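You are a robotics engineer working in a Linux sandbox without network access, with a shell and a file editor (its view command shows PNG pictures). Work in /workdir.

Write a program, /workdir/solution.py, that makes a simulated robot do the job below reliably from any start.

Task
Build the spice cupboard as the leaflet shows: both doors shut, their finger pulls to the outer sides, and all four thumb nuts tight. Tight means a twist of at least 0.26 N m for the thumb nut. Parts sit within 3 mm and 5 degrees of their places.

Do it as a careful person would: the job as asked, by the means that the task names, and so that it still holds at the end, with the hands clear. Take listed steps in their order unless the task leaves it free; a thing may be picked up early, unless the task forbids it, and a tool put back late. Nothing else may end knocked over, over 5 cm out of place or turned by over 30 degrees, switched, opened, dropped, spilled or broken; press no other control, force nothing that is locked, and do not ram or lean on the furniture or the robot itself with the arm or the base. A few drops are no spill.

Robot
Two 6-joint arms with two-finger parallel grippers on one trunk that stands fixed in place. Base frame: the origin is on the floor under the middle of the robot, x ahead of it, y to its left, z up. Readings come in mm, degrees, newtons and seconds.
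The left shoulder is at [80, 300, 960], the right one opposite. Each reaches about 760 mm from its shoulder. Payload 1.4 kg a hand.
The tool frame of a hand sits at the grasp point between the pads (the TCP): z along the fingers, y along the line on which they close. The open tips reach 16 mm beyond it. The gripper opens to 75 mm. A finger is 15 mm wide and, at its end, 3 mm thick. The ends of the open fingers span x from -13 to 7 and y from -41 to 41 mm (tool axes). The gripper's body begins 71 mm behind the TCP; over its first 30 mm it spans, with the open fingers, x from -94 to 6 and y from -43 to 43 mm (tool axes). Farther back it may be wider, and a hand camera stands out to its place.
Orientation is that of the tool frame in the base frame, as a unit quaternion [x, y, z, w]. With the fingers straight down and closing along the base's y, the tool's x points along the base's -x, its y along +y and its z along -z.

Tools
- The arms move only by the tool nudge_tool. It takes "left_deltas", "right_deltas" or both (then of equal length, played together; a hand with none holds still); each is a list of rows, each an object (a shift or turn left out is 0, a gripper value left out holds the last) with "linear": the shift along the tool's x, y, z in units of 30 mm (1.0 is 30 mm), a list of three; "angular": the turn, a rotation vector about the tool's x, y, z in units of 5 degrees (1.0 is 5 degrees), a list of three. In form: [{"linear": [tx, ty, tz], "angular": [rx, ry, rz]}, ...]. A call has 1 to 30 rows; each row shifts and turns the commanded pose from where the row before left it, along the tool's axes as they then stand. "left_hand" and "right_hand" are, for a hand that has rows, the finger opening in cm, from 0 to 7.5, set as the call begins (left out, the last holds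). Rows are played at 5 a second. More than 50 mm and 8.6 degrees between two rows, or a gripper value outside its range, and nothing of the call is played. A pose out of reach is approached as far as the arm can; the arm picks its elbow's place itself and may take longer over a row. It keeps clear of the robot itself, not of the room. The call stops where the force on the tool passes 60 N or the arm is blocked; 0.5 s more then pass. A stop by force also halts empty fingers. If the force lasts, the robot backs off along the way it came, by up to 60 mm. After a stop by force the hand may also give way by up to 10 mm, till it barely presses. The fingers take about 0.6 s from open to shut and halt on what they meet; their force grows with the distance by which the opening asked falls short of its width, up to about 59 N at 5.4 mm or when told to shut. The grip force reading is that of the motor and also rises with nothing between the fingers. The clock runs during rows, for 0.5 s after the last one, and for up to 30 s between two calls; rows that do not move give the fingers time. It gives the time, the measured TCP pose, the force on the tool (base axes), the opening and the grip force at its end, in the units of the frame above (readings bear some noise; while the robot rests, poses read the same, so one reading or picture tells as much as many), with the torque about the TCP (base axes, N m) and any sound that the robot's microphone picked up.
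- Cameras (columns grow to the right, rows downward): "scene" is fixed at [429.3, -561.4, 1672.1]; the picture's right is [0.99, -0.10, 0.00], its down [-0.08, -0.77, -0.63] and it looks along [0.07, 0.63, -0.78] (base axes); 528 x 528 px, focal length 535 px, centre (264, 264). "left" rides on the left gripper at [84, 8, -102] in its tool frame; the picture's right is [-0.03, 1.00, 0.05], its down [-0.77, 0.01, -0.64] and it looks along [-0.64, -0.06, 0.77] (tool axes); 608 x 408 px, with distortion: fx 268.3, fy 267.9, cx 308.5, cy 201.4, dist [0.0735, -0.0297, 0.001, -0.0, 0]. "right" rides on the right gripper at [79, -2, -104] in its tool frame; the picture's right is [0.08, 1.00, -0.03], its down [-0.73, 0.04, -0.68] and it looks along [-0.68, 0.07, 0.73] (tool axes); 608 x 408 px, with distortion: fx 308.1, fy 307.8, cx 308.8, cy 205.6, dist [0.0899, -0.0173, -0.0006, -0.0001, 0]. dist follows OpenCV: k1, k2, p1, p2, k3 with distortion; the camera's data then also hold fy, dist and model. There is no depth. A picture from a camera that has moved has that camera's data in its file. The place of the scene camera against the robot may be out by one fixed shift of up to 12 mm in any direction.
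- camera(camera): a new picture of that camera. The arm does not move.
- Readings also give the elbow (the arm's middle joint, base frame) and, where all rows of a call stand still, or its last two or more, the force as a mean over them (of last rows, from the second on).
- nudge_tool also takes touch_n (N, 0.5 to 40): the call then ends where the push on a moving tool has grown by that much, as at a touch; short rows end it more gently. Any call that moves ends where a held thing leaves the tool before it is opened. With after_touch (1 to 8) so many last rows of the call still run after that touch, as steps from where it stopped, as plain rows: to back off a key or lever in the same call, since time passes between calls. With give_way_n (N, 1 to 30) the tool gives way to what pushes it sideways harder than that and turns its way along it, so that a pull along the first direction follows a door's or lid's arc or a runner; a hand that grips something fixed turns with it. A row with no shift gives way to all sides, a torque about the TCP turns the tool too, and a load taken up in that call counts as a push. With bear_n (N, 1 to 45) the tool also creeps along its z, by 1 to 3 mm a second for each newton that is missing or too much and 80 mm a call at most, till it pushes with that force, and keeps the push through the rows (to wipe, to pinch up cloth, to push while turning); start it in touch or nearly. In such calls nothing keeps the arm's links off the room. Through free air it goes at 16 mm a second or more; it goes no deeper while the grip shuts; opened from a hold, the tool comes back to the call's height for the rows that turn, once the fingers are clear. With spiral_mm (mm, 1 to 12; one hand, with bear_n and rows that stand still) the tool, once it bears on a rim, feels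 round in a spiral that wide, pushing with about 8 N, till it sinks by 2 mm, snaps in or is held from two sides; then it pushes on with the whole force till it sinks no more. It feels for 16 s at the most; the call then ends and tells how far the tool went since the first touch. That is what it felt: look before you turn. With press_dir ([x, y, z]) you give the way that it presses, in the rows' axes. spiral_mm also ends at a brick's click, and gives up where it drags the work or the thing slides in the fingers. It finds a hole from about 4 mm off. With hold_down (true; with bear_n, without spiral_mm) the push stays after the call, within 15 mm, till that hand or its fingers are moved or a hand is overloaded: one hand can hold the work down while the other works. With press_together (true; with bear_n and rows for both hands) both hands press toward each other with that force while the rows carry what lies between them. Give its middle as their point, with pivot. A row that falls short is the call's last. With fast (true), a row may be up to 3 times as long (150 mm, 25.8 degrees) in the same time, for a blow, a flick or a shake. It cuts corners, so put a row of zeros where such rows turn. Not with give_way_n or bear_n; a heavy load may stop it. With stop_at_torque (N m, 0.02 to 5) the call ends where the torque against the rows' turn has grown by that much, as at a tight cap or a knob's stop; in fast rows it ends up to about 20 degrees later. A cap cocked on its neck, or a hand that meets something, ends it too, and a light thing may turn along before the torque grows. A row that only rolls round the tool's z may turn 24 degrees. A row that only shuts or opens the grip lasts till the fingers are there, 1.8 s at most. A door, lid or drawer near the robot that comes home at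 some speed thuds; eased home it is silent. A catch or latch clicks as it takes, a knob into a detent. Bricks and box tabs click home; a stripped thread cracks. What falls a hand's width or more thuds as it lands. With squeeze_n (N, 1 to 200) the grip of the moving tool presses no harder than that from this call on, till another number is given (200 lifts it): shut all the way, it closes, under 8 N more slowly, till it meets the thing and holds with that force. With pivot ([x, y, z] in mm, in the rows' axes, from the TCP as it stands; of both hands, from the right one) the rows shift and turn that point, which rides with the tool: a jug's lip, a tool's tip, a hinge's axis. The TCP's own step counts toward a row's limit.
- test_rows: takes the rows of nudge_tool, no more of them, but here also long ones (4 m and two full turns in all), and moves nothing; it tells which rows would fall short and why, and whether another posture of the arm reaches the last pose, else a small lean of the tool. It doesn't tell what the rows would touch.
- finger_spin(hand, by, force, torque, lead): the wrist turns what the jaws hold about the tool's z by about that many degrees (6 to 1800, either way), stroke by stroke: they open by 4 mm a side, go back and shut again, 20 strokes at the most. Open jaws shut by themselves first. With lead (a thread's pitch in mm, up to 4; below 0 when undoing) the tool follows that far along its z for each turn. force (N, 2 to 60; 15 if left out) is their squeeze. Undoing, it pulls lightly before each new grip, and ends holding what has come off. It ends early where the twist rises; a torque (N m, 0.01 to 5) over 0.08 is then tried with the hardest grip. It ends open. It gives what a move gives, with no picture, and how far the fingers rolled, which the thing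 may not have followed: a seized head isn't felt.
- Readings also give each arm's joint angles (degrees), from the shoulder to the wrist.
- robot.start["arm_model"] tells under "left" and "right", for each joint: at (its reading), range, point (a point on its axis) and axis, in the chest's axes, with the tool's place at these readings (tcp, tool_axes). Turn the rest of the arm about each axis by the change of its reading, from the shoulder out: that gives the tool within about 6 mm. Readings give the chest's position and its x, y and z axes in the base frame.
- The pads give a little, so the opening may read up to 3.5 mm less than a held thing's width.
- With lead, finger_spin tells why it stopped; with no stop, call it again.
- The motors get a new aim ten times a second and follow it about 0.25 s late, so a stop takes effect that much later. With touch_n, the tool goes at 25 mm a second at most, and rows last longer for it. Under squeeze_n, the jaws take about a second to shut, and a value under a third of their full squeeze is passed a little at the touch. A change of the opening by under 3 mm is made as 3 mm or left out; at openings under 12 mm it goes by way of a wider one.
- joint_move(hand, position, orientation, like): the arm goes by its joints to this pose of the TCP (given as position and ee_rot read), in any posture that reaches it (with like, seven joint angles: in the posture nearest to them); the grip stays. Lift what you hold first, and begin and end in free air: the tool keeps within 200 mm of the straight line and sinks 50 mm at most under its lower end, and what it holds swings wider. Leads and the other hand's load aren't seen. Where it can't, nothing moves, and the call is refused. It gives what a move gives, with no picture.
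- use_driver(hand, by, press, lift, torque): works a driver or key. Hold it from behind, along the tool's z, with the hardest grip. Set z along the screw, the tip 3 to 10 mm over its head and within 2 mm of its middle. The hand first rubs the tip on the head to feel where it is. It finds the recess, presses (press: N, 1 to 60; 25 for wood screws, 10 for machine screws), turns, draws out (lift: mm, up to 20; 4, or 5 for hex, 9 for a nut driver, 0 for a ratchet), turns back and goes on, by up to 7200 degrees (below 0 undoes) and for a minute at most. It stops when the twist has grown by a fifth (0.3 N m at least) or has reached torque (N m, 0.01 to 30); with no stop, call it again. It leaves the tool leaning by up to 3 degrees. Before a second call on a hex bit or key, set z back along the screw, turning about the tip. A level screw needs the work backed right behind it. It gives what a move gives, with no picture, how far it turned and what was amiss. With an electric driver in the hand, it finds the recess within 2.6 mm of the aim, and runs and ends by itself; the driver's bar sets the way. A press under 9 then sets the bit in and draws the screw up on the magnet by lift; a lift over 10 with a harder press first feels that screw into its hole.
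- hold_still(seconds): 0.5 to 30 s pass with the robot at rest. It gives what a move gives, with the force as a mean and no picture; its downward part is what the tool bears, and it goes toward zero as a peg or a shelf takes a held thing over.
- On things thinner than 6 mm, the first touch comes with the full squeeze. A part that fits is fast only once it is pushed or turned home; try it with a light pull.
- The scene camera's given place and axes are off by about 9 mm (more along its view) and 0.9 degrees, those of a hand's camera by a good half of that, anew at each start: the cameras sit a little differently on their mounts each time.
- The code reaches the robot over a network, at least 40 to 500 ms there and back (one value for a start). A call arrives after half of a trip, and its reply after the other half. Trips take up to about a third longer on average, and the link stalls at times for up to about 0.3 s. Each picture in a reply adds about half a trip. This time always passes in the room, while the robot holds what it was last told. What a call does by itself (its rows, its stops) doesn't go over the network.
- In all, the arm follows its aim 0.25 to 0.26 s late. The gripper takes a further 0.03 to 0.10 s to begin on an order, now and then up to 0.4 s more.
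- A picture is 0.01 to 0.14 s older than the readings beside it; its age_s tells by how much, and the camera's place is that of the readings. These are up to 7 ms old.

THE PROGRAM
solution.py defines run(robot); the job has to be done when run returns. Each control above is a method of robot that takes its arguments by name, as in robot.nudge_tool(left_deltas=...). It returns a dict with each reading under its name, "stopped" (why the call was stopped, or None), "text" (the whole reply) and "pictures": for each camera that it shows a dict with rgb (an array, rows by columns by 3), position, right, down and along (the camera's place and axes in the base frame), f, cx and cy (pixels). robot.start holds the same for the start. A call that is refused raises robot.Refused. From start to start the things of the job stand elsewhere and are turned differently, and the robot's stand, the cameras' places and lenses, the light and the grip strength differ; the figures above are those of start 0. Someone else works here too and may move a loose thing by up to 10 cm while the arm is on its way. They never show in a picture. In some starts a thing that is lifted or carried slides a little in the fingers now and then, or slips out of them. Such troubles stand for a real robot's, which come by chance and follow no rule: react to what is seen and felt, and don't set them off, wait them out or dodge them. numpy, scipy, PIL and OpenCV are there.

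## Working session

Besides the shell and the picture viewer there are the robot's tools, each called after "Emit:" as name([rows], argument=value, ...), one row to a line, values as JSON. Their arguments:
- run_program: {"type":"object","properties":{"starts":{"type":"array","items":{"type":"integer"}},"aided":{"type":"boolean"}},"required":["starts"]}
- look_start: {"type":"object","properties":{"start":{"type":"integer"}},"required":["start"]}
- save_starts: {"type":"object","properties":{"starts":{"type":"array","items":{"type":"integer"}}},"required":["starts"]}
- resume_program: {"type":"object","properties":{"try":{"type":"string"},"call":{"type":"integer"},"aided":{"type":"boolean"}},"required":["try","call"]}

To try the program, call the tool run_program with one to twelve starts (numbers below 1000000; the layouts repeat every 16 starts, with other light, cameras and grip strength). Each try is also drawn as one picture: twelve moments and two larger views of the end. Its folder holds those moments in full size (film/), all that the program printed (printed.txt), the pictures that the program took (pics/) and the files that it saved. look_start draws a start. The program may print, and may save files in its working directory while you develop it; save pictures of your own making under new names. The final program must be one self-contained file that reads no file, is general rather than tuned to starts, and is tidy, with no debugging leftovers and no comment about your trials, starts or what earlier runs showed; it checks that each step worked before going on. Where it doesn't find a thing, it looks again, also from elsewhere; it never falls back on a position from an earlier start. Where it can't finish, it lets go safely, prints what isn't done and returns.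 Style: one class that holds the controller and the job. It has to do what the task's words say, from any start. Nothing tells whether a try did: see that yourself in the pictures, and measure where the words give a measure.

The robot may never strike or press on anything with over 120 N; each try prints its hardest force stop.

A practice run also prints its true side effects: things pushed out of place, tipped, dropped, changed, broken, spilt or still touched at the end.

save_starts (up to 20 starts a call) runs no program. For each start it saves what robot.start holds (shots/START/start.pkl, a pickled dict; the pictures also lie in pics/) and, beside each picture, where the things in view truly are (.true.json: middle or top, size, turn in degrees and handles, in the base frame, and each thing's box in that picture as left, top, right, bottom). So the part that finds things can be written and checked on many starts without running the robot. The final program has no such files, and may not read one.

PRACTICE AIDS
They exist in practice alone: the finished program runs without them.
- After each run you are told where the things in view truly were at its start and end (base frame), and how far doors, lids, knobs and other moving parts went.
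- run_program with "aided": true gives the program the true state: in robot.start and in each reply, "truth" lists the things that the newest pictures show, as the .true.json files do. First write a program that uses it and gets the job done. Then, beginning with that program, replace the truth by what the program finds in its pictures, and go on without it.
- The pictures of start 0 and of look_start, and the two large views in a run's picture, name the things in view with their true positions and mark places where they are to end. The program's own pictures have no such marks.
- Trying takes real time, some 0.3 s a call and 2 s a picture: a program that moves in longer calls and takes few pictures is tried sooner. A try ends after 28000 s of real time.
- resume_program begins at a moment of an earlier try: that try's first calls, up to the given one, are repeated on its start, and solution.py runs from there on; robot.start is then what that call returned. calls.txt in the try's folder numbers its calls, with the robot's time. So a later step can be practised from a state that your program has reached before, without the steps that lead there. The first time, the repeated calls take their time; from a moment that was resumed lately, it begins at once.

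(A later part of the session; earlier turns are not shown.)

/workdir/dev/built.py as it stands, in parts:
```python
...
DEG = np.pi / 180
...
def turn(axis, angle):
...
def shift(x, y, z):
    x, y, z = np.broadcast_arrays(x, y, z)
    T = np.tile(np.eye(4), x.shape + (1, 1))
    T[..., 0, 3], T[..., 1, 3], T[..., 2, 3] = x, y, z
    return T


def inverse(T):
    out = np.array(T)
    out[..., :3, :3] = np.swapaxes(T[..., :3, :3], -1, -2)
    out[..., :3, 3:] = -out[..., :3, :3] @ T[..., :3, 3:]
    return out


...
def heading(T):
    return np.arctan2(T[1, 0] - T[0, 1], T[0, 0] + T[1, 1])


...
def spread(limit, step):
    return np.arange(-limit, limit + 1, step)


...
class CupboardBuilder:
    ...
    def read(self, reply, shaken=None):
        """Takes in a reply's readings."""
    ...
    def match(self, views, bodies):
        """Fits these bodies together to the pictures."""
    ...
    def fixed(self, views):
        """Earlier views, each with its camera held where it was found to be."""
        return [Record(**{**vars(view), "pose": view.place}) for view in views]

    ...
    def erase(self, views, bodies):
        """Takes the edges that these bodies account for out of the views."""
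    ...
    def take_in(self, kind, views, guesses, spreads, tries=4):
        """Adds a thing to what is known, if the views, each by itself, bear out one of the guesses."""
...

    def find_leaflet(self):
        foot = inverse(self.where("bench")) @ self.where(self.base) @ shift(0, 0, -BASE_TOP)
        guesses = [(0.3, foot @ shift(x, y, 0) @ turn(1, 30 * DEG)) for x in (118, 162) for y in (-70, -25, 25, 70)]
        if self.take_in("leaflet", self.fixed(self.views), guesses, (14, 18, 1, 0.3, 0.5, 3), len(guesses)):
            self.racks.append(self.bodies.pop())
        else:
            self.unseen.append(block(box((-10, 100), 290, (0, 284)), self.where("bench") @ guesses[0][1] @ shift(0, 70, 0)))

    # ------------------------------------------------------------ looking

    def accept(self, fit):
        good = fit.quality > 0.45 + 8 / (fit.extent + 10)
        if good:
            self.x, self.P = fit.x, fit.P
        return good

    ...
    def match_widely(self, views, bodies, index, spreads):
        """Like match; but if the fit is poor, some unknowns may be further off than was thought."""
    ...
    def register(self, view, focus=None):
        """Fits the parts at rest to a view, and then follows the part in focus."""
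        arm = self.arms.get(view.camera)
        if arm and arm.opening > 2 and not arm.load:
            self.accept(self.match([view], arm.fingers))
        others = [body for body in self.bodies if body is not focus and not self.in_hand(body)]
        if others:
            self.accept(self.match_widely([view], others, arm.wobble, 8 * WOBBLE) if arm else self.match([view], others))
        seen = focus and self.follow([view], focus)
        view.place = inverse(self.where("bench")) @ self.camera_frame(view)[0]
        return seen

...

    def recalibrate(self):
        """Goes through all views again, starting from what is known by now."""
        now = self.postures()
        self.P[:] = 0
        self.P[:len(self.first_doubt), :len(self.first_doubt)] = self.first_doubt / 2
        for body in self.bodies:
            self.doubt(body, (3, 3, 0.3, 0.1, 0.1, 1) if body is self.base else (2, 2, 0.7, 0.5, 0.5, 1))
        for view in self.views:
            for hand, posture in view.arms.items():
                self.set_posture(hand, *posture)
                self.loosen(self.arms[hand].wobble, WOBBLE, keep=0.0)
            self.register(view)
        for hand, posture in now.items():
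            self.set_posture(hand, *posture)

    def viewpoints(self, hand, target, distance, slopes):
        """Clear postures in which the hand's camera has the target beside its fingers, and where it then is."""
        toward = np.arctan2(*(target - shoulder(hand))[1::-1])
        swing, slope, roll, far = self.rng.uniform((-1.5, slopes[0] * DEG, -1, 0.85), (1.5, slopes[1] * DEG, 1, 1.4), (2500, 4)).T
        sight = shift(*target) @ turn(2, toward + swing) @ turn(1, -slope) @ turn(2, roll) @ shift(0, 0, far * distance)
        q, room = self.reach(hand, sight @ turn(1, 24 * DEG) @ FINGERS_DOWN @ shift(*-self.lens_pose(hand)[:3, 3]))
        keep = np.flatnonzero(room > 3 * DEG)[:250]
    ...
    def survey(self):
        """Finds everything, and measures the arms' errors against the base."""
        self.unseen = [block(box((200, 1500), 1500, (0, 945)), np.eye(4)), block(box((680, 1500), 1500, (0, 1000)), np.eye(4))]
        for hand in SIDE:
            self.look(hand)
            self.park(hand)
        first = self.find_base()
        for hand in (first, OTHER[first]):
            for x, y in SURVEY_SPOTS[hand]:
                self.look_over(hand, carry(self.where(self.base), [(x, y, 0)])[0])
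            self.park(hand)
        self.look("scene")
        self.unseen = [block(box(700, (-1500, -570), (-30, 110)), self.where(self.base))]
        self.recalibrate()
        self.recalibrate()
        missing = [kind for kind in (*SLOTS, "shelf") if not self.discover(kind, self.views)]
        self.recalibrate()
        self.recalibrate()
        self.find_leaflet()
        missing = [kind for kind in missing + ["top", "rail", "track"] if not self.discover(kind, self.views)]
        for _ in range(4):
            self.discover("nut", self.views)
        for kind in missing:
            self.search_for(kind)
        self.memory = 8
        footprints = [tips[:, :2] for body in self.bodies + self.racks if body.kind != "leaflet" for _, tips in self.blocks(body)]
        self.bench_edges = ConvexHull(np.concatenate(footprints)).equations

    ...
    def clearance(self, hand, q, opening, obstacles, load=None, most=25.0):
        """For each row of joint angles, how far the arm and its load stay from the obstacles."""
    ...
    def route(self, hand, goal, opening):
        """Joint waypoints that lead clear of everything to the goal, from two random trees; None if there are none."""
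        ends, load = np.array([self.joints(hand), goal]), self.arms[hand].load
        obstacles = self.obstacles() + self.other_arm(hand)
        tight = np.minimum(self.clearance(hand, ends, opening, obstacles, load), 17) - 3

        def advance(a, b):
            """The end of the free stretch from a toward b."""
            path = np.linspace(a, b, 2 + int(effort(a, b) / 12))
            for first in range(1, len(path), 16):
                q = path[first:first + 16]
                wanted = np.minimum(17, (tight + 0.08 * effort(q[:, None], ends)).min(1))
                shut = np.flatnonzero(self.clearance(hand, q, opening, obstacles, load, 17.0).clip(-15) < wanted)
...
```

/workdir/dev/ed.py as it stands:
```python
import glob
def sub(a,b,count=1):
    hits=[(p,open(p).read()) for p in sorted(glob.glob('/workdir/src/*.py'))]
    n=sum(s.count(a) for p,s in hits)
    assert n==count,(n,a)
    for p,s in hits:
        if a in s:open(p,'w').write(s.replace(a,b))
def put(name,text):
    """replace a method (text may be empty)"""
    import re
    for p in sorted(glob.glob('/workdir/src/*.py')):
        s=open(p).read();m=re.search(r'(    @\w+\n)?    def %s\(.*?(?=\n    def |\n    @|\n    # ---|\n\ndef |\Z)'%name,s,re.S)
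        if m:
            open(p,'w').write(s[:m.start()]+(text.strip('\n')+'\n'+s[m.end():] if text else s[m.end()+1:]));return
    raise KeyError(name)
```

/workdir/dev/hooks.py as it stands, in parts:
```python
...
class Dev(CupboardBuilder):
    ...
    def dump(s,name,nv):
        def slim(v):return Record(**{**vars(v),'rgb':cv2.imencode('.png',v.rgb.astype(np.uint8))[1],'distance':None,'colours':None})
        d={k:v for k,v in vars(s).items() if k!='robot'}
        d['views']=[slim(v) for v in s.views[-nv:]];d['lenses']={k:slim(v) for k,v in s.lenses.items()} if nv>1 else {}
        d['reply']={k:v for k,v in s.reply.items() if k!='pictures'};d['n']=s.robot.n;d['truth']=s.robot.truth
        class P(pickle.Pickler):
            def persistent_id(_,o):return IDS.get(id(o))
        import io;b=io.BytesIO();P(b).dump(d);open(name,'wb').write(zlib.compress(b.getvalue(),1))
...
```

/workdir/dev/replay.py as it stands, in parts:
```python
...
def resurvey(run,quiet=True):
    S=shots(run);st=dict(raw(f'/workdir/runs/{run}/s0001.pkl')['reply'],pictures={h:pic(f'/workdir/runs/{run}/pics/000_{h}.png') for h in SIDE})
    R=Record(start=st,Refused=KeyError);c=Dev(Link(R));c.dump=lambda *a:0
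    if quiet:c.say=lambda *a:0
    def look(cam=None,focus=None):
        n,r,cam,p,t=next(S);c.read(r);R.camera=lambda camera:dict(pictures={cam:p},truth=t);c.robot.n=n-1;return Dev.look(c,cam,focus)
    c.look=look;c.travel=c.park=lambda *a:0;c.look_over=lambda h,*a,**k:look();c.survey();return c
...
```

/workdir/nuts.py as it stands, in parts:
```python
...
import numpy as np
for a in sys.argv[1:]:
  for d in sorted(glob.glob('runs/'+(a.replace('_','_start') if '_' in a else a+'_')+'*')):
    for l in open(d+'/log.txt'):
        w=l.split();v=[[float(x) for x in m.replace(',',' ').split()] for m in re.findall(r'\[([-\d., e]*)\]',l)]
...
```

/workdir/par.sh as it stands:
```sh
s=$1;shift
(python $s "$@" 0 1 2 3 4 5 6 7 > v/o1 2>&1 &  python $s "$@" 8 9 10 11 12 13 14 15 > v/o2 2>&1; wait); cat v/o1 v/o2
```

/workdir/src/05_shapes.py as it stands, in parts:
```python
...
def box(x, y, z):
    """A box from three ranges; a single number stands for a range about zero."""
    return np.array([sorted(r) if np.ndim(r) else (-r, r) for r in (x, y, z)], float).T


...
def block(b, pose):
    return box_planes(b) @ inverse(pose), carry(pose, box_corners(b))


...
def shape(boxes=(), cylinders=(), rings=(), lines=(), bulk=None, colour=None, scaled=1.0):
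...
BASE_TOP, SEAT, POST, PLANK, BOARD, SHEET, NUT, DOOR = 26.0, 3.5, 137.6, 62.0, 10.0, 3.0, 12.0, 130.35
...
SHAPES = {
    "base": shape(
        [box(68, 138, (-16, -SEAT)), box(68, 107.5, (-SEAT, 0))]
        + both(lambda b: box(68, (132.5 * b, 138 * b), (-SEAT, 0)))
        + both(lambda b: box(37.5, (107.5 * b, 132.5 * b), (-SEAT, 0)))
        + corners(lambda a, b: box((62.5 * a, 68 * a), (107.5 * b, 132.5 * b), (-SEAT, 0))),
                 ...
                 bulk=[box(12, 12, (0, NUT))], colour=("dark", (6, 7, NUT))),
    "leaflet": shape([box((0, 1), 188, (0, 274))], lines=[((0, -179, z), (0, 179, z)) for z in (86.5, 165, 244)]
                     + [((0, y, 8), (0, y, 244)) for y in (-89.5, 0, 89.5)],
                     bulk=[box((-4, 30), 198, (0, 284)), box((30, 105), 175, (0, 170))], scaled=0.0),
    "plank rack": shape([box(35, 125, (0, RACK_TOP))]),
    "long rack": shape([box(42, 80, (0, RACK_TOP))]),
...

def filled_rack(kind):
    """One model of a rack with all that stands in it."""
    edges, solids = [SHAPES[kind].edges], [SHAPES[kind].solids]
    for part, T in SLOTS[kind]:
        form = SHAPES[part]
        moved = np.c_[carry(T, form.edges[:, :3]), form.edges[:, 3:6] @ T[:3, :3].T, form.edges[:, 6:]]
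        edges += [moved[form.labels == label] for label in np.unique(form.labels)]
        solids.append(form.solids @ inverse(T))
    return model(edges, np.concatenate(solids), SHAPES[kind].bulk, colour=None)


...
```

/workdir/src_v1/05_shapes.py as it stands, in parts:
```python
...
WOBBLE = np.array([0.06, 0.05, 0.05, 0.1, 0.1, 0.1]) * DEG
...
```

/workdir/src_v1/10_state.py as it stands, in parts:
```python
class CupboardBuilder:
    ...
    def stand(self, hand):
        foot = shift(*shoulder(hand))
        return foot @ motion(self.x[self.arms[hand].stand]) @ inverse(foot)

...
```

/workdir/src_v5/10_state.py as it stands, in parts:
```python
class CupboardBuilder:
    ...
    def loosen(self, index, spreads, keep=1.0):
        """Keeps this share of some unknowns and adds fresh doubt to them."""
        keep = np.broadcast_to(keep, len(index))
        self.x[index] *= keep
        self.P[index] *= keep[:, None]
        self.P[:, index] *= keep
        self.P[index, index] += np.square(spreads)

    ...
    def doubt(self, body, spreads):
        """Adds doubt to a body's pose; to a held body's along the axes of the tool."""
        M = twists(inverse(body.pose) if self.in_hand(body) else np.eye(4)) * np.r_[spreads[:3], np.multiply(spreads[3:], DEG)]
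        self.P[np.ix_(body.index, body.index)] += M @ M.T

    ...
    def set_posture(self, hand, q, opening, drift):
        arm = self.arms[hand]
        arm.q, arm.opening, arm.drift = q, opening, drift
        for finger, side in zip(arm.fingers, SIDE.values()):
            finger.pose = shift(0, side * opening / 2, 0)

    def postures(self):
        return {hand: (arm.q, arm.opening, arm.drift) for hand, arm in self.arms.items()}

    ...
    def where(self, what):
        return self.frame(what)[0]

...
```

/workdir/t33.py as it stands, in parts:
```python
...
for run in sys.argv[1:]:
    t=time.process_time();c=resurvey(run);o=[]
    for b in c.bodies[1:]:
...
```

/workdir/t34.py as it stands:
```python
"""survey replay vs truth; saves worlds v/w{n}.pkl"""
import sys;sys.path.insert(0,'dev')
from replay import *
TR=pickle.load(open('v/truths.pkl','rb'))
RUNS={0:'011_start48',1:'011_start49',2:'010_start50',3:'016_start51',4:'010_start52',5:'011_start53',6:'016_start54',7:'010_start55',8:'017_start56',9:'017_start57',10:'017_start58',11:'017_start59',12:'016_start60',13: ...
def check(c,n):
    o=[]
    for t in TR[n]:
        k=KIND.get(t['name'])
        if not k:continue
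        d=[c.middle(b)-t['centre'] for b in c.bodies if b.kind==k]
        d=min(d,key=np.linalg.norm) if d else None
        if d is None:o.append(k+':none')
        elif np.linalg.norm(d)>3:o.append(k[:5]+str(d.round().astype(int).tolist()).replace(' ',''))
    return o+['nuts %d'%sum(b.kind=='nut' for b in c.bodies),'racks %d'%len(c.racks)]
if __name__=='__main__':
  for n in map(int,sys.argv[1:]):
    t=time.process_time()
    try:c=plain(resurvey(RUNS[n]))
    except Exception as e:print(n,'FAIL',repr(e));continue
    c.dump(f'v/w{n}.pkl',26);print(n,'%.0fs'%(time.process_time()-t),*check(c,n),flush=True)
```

View /workdir/v/a.png

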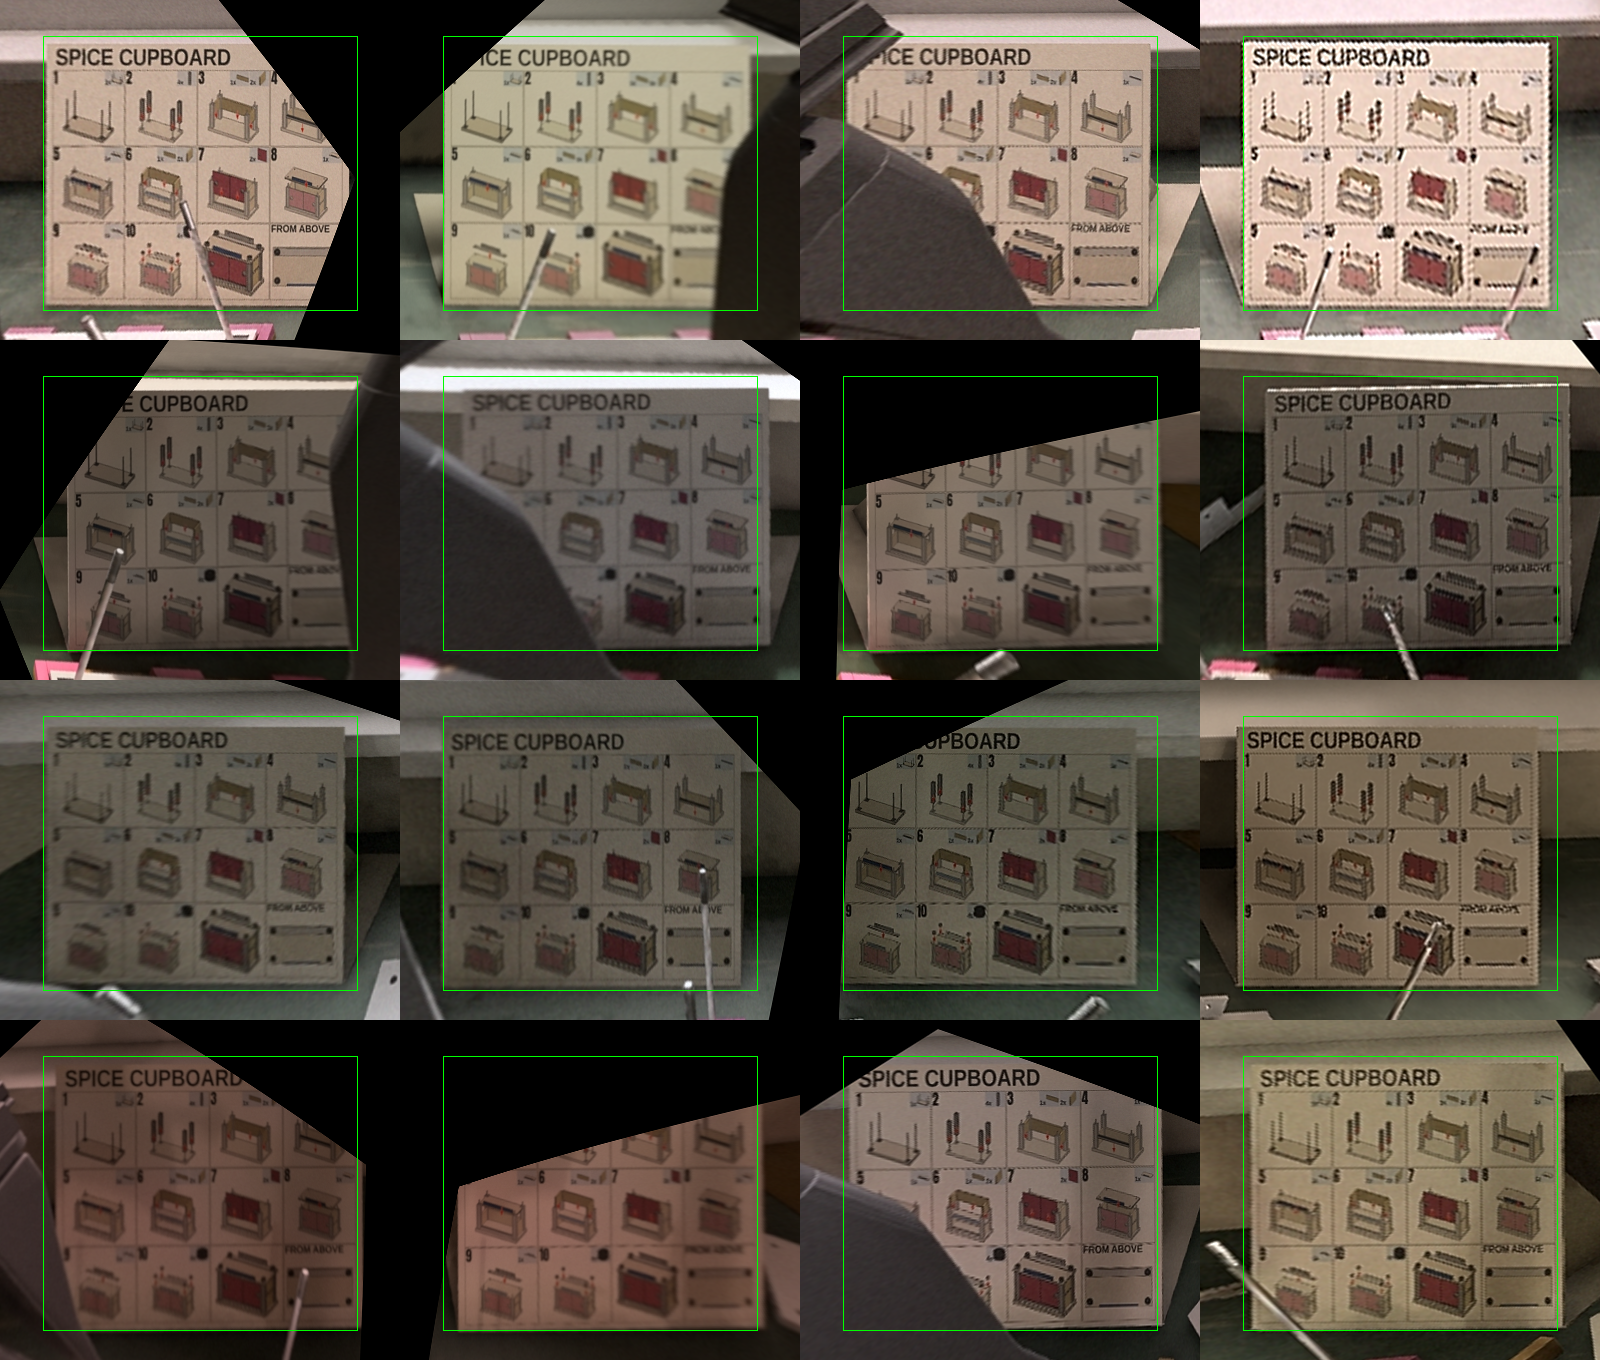

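```bash
cd /workdir && sed -n 136,143p src/05_shapes.py && python - <<'E'
import sys;sys.path.insert(0,'dev')
from ed import *
sub('''    "leaflet": shape([box((0, 1), 188, (0, 274))], lines=[((0, -179, z), (0, 179, z)) for z in (86.5, 165, 244)]
                     + [((0, y, 8), (0, y, 244)) for y in (-89.5, 0, 89.5)],
                     bulk=[box((-4, 30), 198, (0, 284)), box((30, 105), 175, (0, 170))], scaled=0.0),
''','')
sub('''def filled_rack(kind):''','''def leaflet(size):
    """The card with its printed grid and its stand. It has a size of its own."""
    grid = [((0, -179, z), (0, 179, z)) for z in (86.5, 165, 244)] + [((0, y, 8), (0, y, 244)) for y in (-89.5, 0, 89.5)]
    return shape([size * box((0, 1), 188, (0, 274))], lines=size * np.array(grid), scaled=0.0,
                 bulk=[size * box((-4, 30), 198, (0, 284)), size * box((30, 105), 175, (0, 170))])


LEAFLETS = {f"leaflet {percent}": leaflet(percent / 100) for percent in range(92, 108, 2)}
SHAPES.update(LEAFLETS)


def filled_rack(kind):''')
put('find_leaflet','''
    def find_leaflet(self):
        """The leaflet leans behind the base and has to be kept clear of."""
        foot, views = inverse(self.where("bench")) @ self.where(self.base) @ shift(0, 0, -BASE_TOP), self.fixed(self.views)
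        rest, area = shift(0, 0, 2.5) @ turn(1, 30 * DEG), foot[:2, 3] + np.array([[80, -130], [210, 130]])
        self.erase(views, self.bodies + self.racks)
        guesses = {kind: self.guesses(kind, views, rest, area, heading(foot) + spread(18, 1.5) * DEG, 4.0) for kind in LEAFLETS}
        for kind in sorted(guesses, key=lambda kind: -sum(score for score, _ in guesses[kind][:3]))[:3]:
            if self.take_in(kind, views, guesses[kind], (3, 18, 3, 0.2, 0.3, 1)):
                return self.racks.append(self.bodies.pop())
        self.unseen.append(block(box((-10, 70), 265, (0, 290)), self.where("bench") @ foot @ shift(112, 0, 0) @ rest))
''')
sub('if body.kind != "leaflet" for','if body.kind not in LEAFLETS for')
sub("tight = np.minimum(self.clearance(hand, ends, opening, obstacles, load), 17) - 3","tight = self.clearance(hand, ends, opening, obstacles, load).clip(-22, 17) - 3")
# recalibration: best views first, keep the better result
sub('''        if others:
            self.accept(self.match_widely([view], others, arm.wobble, 8 * WOBBLE) if arm else self.match([view], others))
''','''        view.support = 0.0
        if others:
            fit = self.match_widely([view], others, arm.wobble, 8 * WOBBLE) if arm else self.match([view], others)
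            view.support = fit.support * self.accept(fit)
''')
put('recalibrate','''
    def recalibrate(self):
        """Goes through all views a few more times, the most telling first, and keeps the outcome that fits them best."""
        now, best = self.postures(), Record(support=-np.inf)
        for _ in range(3):
            self.x, self.P = self.x.copy(), np.pad(self.first_doubt / 2, (0, len(self.x) - len(self.first_doubt)))
            for body in self.bodies:
                self.doubt(body, (3, 3, 0.3, 0.1, 0.1, 1) if body is self.base else (2, 2, 0.7, 0.5, 0.5, 1))
            for view in sorted(self.views, key=lambda view: -view.support):
                for hand, posture in view.arms.items():
                    self.set_posture(hand, *posture)
                    self.loosen(self.arms[hand].wobble, WOBBLE, keep=0.0)
                self.register(view)
            outcome = Record(support=sum(view.support for view in self.views), x=self.x, P=self.P,
                             views=[Record(**vars(view)) for view in self.views])
            best = max(best, outcome, key=lambda result: result.support)
        self.x, self.P, self.views = best.x, best.P, best.views
        for hand, posture in now.items():
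            self.set_posture(hand, *posture)
            self.loosen(self.arms[hand].wobble, WOBBLE, keep=0.0)
''')
E
python dev/off.py; sed -n 135,204p src/10_state.py | grep -n "def frame" -A22
```

```text
                 bulk=[box(12, 12, (0, NUT))], colour=("dark", (6, 7, NUT))),
    "leaflet": shape([box((0, 1), 188, (0, 274))], lines=[((0, -179, z), (0, 179, z)) for z in (86.5, 165, 244)]
                     + [((0, y, 8), (0, y, 244)) for y in (-89.5, 0, 89.5)],
                     bulk=[box((-4, 30), 198, (0, 284)), box((30, 105), 175, (0, 170))], scaled=0.0),
    "plank rack": shape([box(35, 125, (0, RACK_TOP))]),
    "long rack": shape([box(42, 80, (0, RACK_TOP))]),
    "post rack": shape([box(60, 117.5, (0, RACK_TOP))]),
}
22:    def frame(self, what):
23-        """The true pose of the bench, a hand or a body, and its twist for each unknown."""
24-        if not isinstance(what, str):
25-            T, J = self.frame(what.parent)
26-            T = T @ what.pose @ motion(self.x[what.index])
27-            J[:, what.index] = twists(T)
28-            return T, J
29-        if what == "bench":
30-            J = np.zeros((6, len(self.x)))
31-            J[2, self.level] = 1
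32-            return shift(0, 0, self.bench), J
33-        return self.hand_frame(what, self.arms[what].q)
34-
35-    def hand_frame(self, hand, q):
36-        arm, J = self.arms[hand], np.zeros((6, len(self.x)))
37-        terms = self.error_terms(hand, q, arm.drift)
38-        frames = links(hand, q + terms @ self.x[arm.errors])
39-        J[:, arm.errors] = joint_twists(frames) @ terms
40-        return frames[-1], J
41-
42-    def where(self, what):
43-        return self.frame(what)[0]
44-
```

```bash
cd /workdir && python - <<'E'
import sys;sys.path.insert(0,'dev')
from ed import *
sub('''        self.recalibrate()
        self.recalibrate()
''','''        self.recalibrate()
''',2)
s=open('t34.py').read()
s=s.replace("return o+['nuts","""foot=c.where(c.base)@shift(0,0,-BASE_TOP)
    o+=[(r.kind,*(inverse(foot)@c.where(r))[:3,3].round().astype(int).tolist()) for r in c.racks if r.kind in LEAFLETS]+['%.3f'%c.scale]
    return o+['nuts""").replace("for n in map(int,sys.argv[1:]):\n    t=","for a in sys.argv[1:]:\n    n=int(a.split('_')[-1])%16;run=a.replace('_','_start') if '_' in a else RUNS[n]\n    t=").replace("resurvey(RUNS[n])","resurvey(run)").replace("c.dump(f'v/w{n}.pkl',26);print(n,","'_' in a or c.dump(f'v/w{n}.pkl',26);print(a,")
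open('t34.py','w').write(s)
E
python dev/off.py; timeout 570 sh par.sh t34.py
```

```text
0 50s track[3,0,-2] top[-1,0,4] ('leaflet 100', 127, 5, 1) 0.970 nuts 4 racks 4
1 49s track[-3,0,1] top[0,1,4] ('leaflet 100', 143, -9, 6) 1.051 nuts 4 racks 4
2 44s ('leaflet 100', 137, -28, 5) 0.975 nuts 4 racks 4
3 49s top[0,2,3] track[-2,2,-1] ('leaflet 100', 112, -67, 2) 0.940 nuts 4 racks 4
4 FAIL StopIteration()
5 47s ('leaflet 96', 114, -75, 0) 1.009 nuts 4 racks 4
6 47s top[0,0,3] ('leaflet 94', 145, 25, 6) 1.043 nuts 4 racks 4
7 40s top[0,0,3] ('leaflet 100', 124, -47, 1) 1.007 nuts 2 racks 4
8 53s track[-2,0,-3] ('leaflet 98', 166, 62, 3) 0.939 nuts 4 racks 4
9 47s track[3,0,-2] ('leaflet 98', 132, -65, 4) 0.940 nuts 4 racks 4
10 45s top[0,1,3] ('leaflet 98', 158, -17, 3) 1.054 nuts 4 racks 4
11 50s track[3,1,2] top[0,1,3] post[3,-2,0] ('leaflet 98', 132, -10, 1) 1.062 nuts 4 racks 4
12 45s track[2,1,-2] top[2,1,3] ('leaflet 100', 167, 30, 4) 0.971 nuts 3 racks 4
13 47s ('leaflet 98', 152, -6, 1) 0.960 nuts 4 racks 4
14 49s top[0,1,3] ('leaflet 98', 138, -3, 3) 0.979 nuts 4 racks 4
15 48s track[-1,-5,0] top[2,-1,3] ('leaflet 102', 154, -1, 1) 1.058 nuts 4 racks 4
```

```bash
cd /workdir && wc -l src/* && cat src/07_holds* && grep -n "    def " src/* | awk -F: '{print $1":"$2":"$3}' | sed 's/    def //' | cut -c1-150
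```

```text
   156 src/00_head.py
   228 src/05_shapes.py
    90 src/07_holds.py
   204 src/10_state.py
   250 src/20_vision.py
   393 src/25_find.py
   218 src/30_motion.py
   154 src/40_plan.py
   484 src/50_job.py
  2177 total


# ---------------------------------------------------------------- how parts are held and where they go

def spread(limit, step):
    return np.arange(-limit, limit + 1, step)


def hold(edge, depth, width, offsets=(0,), tilts=spread(60, 10), sides=(0, np.pi), past=0.0, lean=0, cost=0.0, fits=True):
    """Pinches along x over an edge that runs along y, at several offsets along it and tilts in its plane.

    Where the part lies loose, the fingers may lean across the edge; it turns as they shut.
    """
    pinch = np.array([[0, 1, 0, 0], [1, 0, 0, 0], [0, 0, -1, 8.5 - past], [0, 0, 0, 1.0]])
    return [dict(foot=edge @ shift(0, offset, -depth), depth=depth, width=width, lean=lean, fits=fits,
                 rest=shift(0, 0, 7.5 * (np.cos(tilt) + abs(np.sin(tilt)))) @ turn(2, side) @ turn(0, tilt) @ pinch,
                 cost=cost + (offset / 80) ** 2 + 0.5 * tilt ** 2)
            for side in sides for offset in offsets for tilt in np.multiply(tilts, DEG)]


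def plank_holds(half, depths, offsets):
    over = [hold(shift(0, 0, PLANK), depth, 10, offsets, sides=(0,), cost=k) for k, depth in enumerate(depths)]
    return (sum(over, []) + hold(shift(0, half, 31) @ turn(0, -np.pi / 2), 20, 10, (0,), FEW_TILTS, fits=False, cost=half / 60)
            + hold(shift(5, 0, 31) @ SIDEWAYS, 8.5, PLANK, offsets[2:-2], spread(45, 15), cost=0.7))


def board_holds(back, half):
    edges = both(lambda b: shift(0, half * b, 5) @ turn(2, b * np.pi / 2)) + [shift(back, y, 5) for y in (-60, 0, 60)]
    return sum((hold(edge @ SIDEWAYS, 28, BOARD, tilts=FEW_TILTS, lean=36, fits=False, cost=1.0) for edge in edges), [])


FEW_TILTS = spread(60, 20)
HOLDS = {
    "post": sum((hold(shift(0, 0, POST), depth, 24, (0,), np.r_[-90:-20:10, 30:100:10], (0,), past=8.5) for depth in (26, 50, 80)), [])
    + hold(shift(0, 0, POST), 100, 24, (0,), (-90, 90), (0,), fits=False, cost=1.0),
    "long plank": plank_holds(112.5, (24,), spread(90, 30)),
    "short plank": plank_holds(42.5, (16, 10), spread(36, 12)),
    "track": hold(shift(0, 0, 12), 9.5, 16.6, spread(90, 30), sides=(0,), lean=12)
    + hold(shift(0, 0, 12), 9.5, 16.6, spread(90, 45), spread(20, 10), (0,), lean=24, fits=False, cost=0.5),
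    "shelf": hold(shift(-35, 0, 26), 13, 5, spread(81, 27), lean=18) + board_holds(55, 125),
    "door": hold(shift(0, 0, DOOR), 22, 4, spread(45, 15))
    + sum(both(lambda b: hold(shift(0, 58.75 * b, 65) @ turn(0, -b * np.pi / 2), 22, 4, (-35, 35), FEW_TILTS, fits=False)), []),
    "top": hold(shift(-64, 0, 26), 13, 5, spread(66, 22), lean=42) + board_holds(68, 138),
    "rail": hold(shift(12, 0, 28), 21, SHEET, spread(66, 22), lean=48)
    + hold(shift(12, 0, 28), 15, SHEET, spread(66, 33), FEW_TILTS, lean=48, cost=1.0)
    + hold(shift(-13.5, 0, 1.5) @ inverse(SIDEWAYS), 18, SHEET, spread(90, 45), FEW_TILTS, fits=False, cost=0.5),
    "nut": hold(shift(0, 0, NUT), 9.5, 25, tilts=spread(80, 10), sides=(0,))
    + hold(shift(12.5, 0, NUT / 2) @ SIDEWAYS, 10, NUT, tilts=spread(30, 30), fits=False, cost=1.0),
}
POST_TOP = POST - SEAT
# A nut starts this far over its seat and sinks 1 mm a turn. The twist to be read (N m) allows for the joints' friction.
THREAD, TIGHT, TIGHT_ENOUGH = 6.0, 0.52, 0.44


def fitting(entry, points, slide=0.0, lean=0, lean_cost=10.0):
    """The height at which a part engages, the points that do, how far it may slide home and how far lean."""
    return Record(entry=entry, points=np.array(points, float), slide=slide, lean=lean, lean_cost=lean_cost)


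FITS = {
    "post": fitting(ROD_TOP, [(0, 0, 0)], 70),
    "long plank": fitting(POST_TOP, both(lambda b: (0, 112 * b, 0)), POST_TOP, 6, 25),
    "short plank": fitting(POST_TOP, both(lambda b: (0, 42 * b, 0)), POST_TOP, 6, 25),
    "track": fitting(POST_TOP, both(lambda b: (0, 112 * b, 0)), 15, 30, 6),
    "shelf": fitting(POST_TOP, both(lambda b: (0, 120 * b, 0)), 0, 12, 25),
    "door": fitting(12, both(lambda b: (0, 58 * b, 0))),
    "top": fitting(ROD_TOP, corners(lambda a, b: (ROD_X * a, ROD_Y * b, 0)), 20, 6, 35),
    "rail": fitting(ROD_TOP, both(lambda b: (-1.5, ROD_Y * b, 0)), 10, 24, 16),
    "nut": fitting(ROD_TOP, [(0, 0, 0)]),
}


def walls(z):
    return [("long plank", shift(ROD_X, 0, z))] + both(lambda b: ("short plank", shift(0, -ROD_Y * b, z) @ turn(2, np.pi / 2)))


STEPS = (corners(lambda a, b: ("post", shift(ROD_X * a, ROD_Y * b, -SEAT)))
         + walls(0) + [("track", shift(-ROD_X, 0, 0)), ("shelf", shift(0, 0, PLANK))] + walls(PLANK + BOARD)
         + both(lambda b: ("door", shift(3.2 * b - ROD_X, -54 * b, SHEET) @ turn(2, np.pi * (b > 0))))
         + [("top", shift(0, 0, POST_TOP)), ("rail", shift(ROD_X + 1.5, 0, POST_TOP + BOARD))]
         + corners(lambda a, b: ("nut", shift(ROD_X * a, ROD_Y * b, POST_TOP + BOARD + SHEET * (a > 0) + THREAD))))
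SLIP = (5, 0.5, 5, 0.5, 12, 0.5)
# How far a part may have moved unnoticed (mm and degrees), and how much better a picture must then fit.
DOUBTS = {"held": [((0.8, 0.5, 0.8, 0.5, 1, 0.5), 1.5), ((4, 0.5, 4, 0.5, 4, 0.5), 4), ((9, 1.5, 9, 1.5, 8, 1.5), 7)],
          "placed": [((0.7, 0.7, 3, 1, 1, 4), 3), ((2, 2, 15, 3, 3, 8), 8)],
          "loose": [((4, 4, 2, 1, 1, 3), 3)], "racked": [((2, 4, 1, 0.2, 0.3, 1.5), 3)]}
PASS_COST = 2.0
HANDY = 545.0
DOOR_AJAR = 10.0
SEAT_LIMITS = np.array([2.8, 2.3, 2.0])
src/10_state.py:6:__init__(self, robot)
src/10_state.py:33:unknowns(self, spreads)
src/10_state.py:42:loosen(self, index, spreads, keep=1.0)
src/10_state.py:51:scale(self)
src/10_state.py:55:bench(self)
src/10_state.py:58:size_of(self, body)
src/10_state.py:61:new_body(self, kind, pose, spreads, parent="bench")
src/10_state.py:66:attach(self, body, parent, pose, spreads)
src/10_state.py:71:in_hand(self, body)
src/10_state.py:74:state(self, part)
src/10_state.py:77:doubt(self, body, spreads)
src/10_state.py:82:redraw(self, body, twin)
src/10_state.py:90:sharpened(hand, q, tool, turn_weight)
src/10_state.py:96:read(self, reply, shaken=None)
src/10_state.py:113:set_posture(self, hand, q, opening, drift)
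src/10_state.py:119:postures(self)
src/10_state.py:122:error_terms(self, hand, q, drift=0.0)
src/10_state.py:135:joint_error(self, hand, q, drift=0.0)
src/10_state.py:138:as_read(self, hand, q)
src/10_state.py:145:joints(self, hand)
src/10_state.py:150:trust(self, hand, tool)
src/10_state.py:156:frame(self, what)
src/10_state.py:169:hand_frame(self, hand, q)
src/10_state.py:176:where(self, what)
src/10_state.py:179:sized(self, T)
src/10_state.py:185:middle(self, body)
src/10_state.py:188:solids(self, body)
src/10_state.py:191:lens_pose(self, hand)
src/10_state.py:194:hand_blocks(self, hand, tool, opening)
src/10_state.py:201:arm_blocks(self, hand, q, opening)
src/20_vision.py:4:given_pose(picture)
src/20_vision.py:9:prepare(self, camera, picture)
src/20_vision.py:35:camera_frame(self, view)
src/20_vision.py:49:project(view, pose, points, border=3)
src/20_vision.py:64:hidden(eye, points, solids)
src/20_vision.py:79:screens(self, view)
src/20_vision.py:87:edge_points(self, body, rows, eye)
src/20_vision.py:93:visible(self, view, bodies)
src/20_vision.py:115:outline(self, view, shown)
src/20_vision.py:137:direction_bins(span)
src/20_vision.py:140:search(self, outlines)
src/20_vision.py:159:    score(z, tolerance)
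src/20_vision.py:186:measure(view, edges, window)
src/20_vision.py:206:narrowed(self, H, weight)
src/20_vision.py:215:refine(self, sights, start)
src/20_vision.py:236:match(self, views, bodies)
src/25_find.py:3:fixed(self, views)
src/25_find.py:7:level_map(self, views, grid, height, tolerance, colour=None)
src/25_find.py:37:guesses(self, kind, views, rest, area, yaws, tolerance=3.0)
src/25_find.py:71:erase(self, views, bodies)
src/25_find.py:83:overlaps(self, body, pose)
src/25_find.py:90:locate(self, body, views, guesses, spreads, tries=5)
src/25_find.py:107:take_in(self, kind, views, guesses, spreads, tries=4)
src/25_find.py:125:area(self, kind)
src/25_find.py:131:discover(self, kind, views, area=None)
src/25_find.py:153:find_leaflet(self)
src/25_find.py:166:accept(self, fit)
src/25_find.py:172:follow(self, views, part)
src/25_find.py:189:match_widely(self, views, bodies, index, spreads)
src/25_find.py:200:register(self, view, focus=None)
src/25_find.py:214:look(self, camera, focus=None)
src/25_find.py:223:recalibrate(self)
src/25_find.py:243:viewpoints(self, hand, target, distance, slopes)
src/25_find.py:253:look_over(self, hand, target, distance=370.0, focus=None)
src/25_find.py:264:look_from(self, hand, postures, costs, focus)
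src/25_find.py:269:offset_terms(self, part, points)
src/25_find.py:274:watch(self, hand, part, points)
src/25_find.py:281:    doubt_left(q)
src/25_find.py:296:unsure(self, part, points)
src/25_find.py:300:size_up(self, hand, part, points, within)
src/25_find.py:311:park(self, hand, insist=True)
src/25_find.py:317:find_base(self)
src/25_find.py:340:survey(self)
src/25_find.py:366:look_around(self, spot)
src/25_find.py:373:search_for(self, kind, near=None)
src/25_find.py:382:refind(self, part)
src/30_motion.py:3:reach(self, hand, tools)
src/30_motion.py:8:room(self, hand, q)
src/30_motion.py:14:within_reach(self, hand, tool)
src/30_motion.py:24:    off(angles)
src/30_motion.py:30:blocks(self, body, pose=None)
src/30_motion.py:33:obstacles(self, *but)
src/30_motion.py:42:other_arm(self, hand)
src/30_motion.py:50:hand_beads(self, hand, opening)
src/30_motion.py:55:body_beads(self, body)
src/30_motion.py:59:gap(balls, poses, obstacles, most=25.0)
src/30_motion.py:75:clearance(self, hand, q, opening, obstacles, load=None, most=25.0)
src/30_motion.py:91:route(self, hand, goal, opening)
src/30_motion.py:97:    advance(a, b)
src/30_motion.py:108:    grow(tree, target)
src/30_motion.py:138:drive(self, hand, path, stride=40.0, opening=None, rest=0, tremble=0.0, shake=False, **options)
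src/30_motion.py:168:check_loads(self)
src/30_motion.py:176:anchor(self, hand, share=1.0)
src/30_motion.py:181:travel(self, hand, goal, opening=None, insist=True)
src/30_motion.py:196:glide(self, hand, tools, stride=12.0, **options)
src/30_motion.py:206:grip(self, hand, opening, rest=1, **options)
src/30_motion.py:209:settle(self, hand, goal, what=None, points=((0, 0, 10),), within=0.6, tries=5)
src/40_plan.py:5:twins(part)
src/40_plan.py:10:grasps(self, part)
src/40_plan.py:21:strain(self, hand, tools, openings, obstacles, slack=0.0)
src/40_plan.py:32:leans(limit)
src/40_plan.py:35:leaning(self, part, k, lean)
src/40_plan.py:44:picks(self, hand, part, wanted)
src/40_plan.py:60:raised(self, part, place, height, lean=0.0)
src/40_plan.py:66:placings(self, hand, part, place, tools, widths, slack=0.0)
src/40_plan.py:86:prospects(self, part, place)
src/40_plan.py:97:best_pick(self, parts, onward=None)
src/40_plan.py:109:best_fit(self, hand, place)
src/40_plan.py:116:held(self, hand)
src/40_plan.py:120:meeting_poses(self, part, count)
src/40_plan.py:125:passable(self, part, giver, tools, widths)
src/40_plan.py:139:meeting(self, giver, k)
src/50_job.py:4:make_way(self, hand, tools)
src/50_job.py:13:lowest(self, part)
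src/50_job.py:16:take(self, hand, part, k, lean=0.0)
src/50_job.py:21:    tool(back)
src/50_job.py:45:miss(self, part, what)
src/50_job.py:51:let_go(self, hand, opening)
src/50_job.py:64:lift(self, hand, rise)
src/50_job.py:67:grab(self, plan)
src/50_job.py:76:pick_up(self, plan)
src/50_job.py:81:hand_over(self, giver, costs)
src/50_job.py:98:slid(self, hand, held)
src/50_job.py:103:on_bench(self, part, poses)
src/50_job.py:109:resting_places(self, hand, part, held, opening, onto=None, keep_free=())
src/50_job.py:125:set_down(self, hand, onto=None, keep_free=())
src/50_job.py:136:lane(self, part, ignored=())
src/50_job.py:148:drag(self, part, lane)
src/50_job.py:172:lay_away(self, part, onto, keep_free)
src/50_job.py:185:make_room(self, part, onward)
src/50_job.py:200:fetch(self, kind, place)
src/50_job.py:216:station(self, way, height)
src/50_job.py:220:offsets(self, part, pose)
src/50_job.py:225:height(self, way)
src/50_job.py:228:enter(self, hand, way)
src/50_job.py:234:    tool(height)
src/50_job.py:268:feel(self, hand, goal, radius)
src/50_job.py:277:shut(self, hand, way)
src/50_job.py:288:lower(self, hand, way)
src/50_job.py:305:seat(self, part, place)
src/50_job.py:311:mount(self, kind, place)
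src/50_job.py:328:misfit(self, part, place)
src/50_job.py:345:check_seat(self, part, place)
src/50_job.py:363:stroke(self, nut, seat)
src/50_job.py:377:twist(self, hand, seat)
src/50_job.py:382:tighten(self, hand, seat, sweep)
src/50_job.py:395:screw(self, nut, place)
src/50_job.py:430:spares(self, kind)
src/50_job.py:434:persist(self, action, *arguments)
src/50_job.py:446:install(self, step)
src/50_job.py:451:carry_out(self, step)
src/50_job.py:458:withdraw(self)
src/50_job.py:468:build(self)
```

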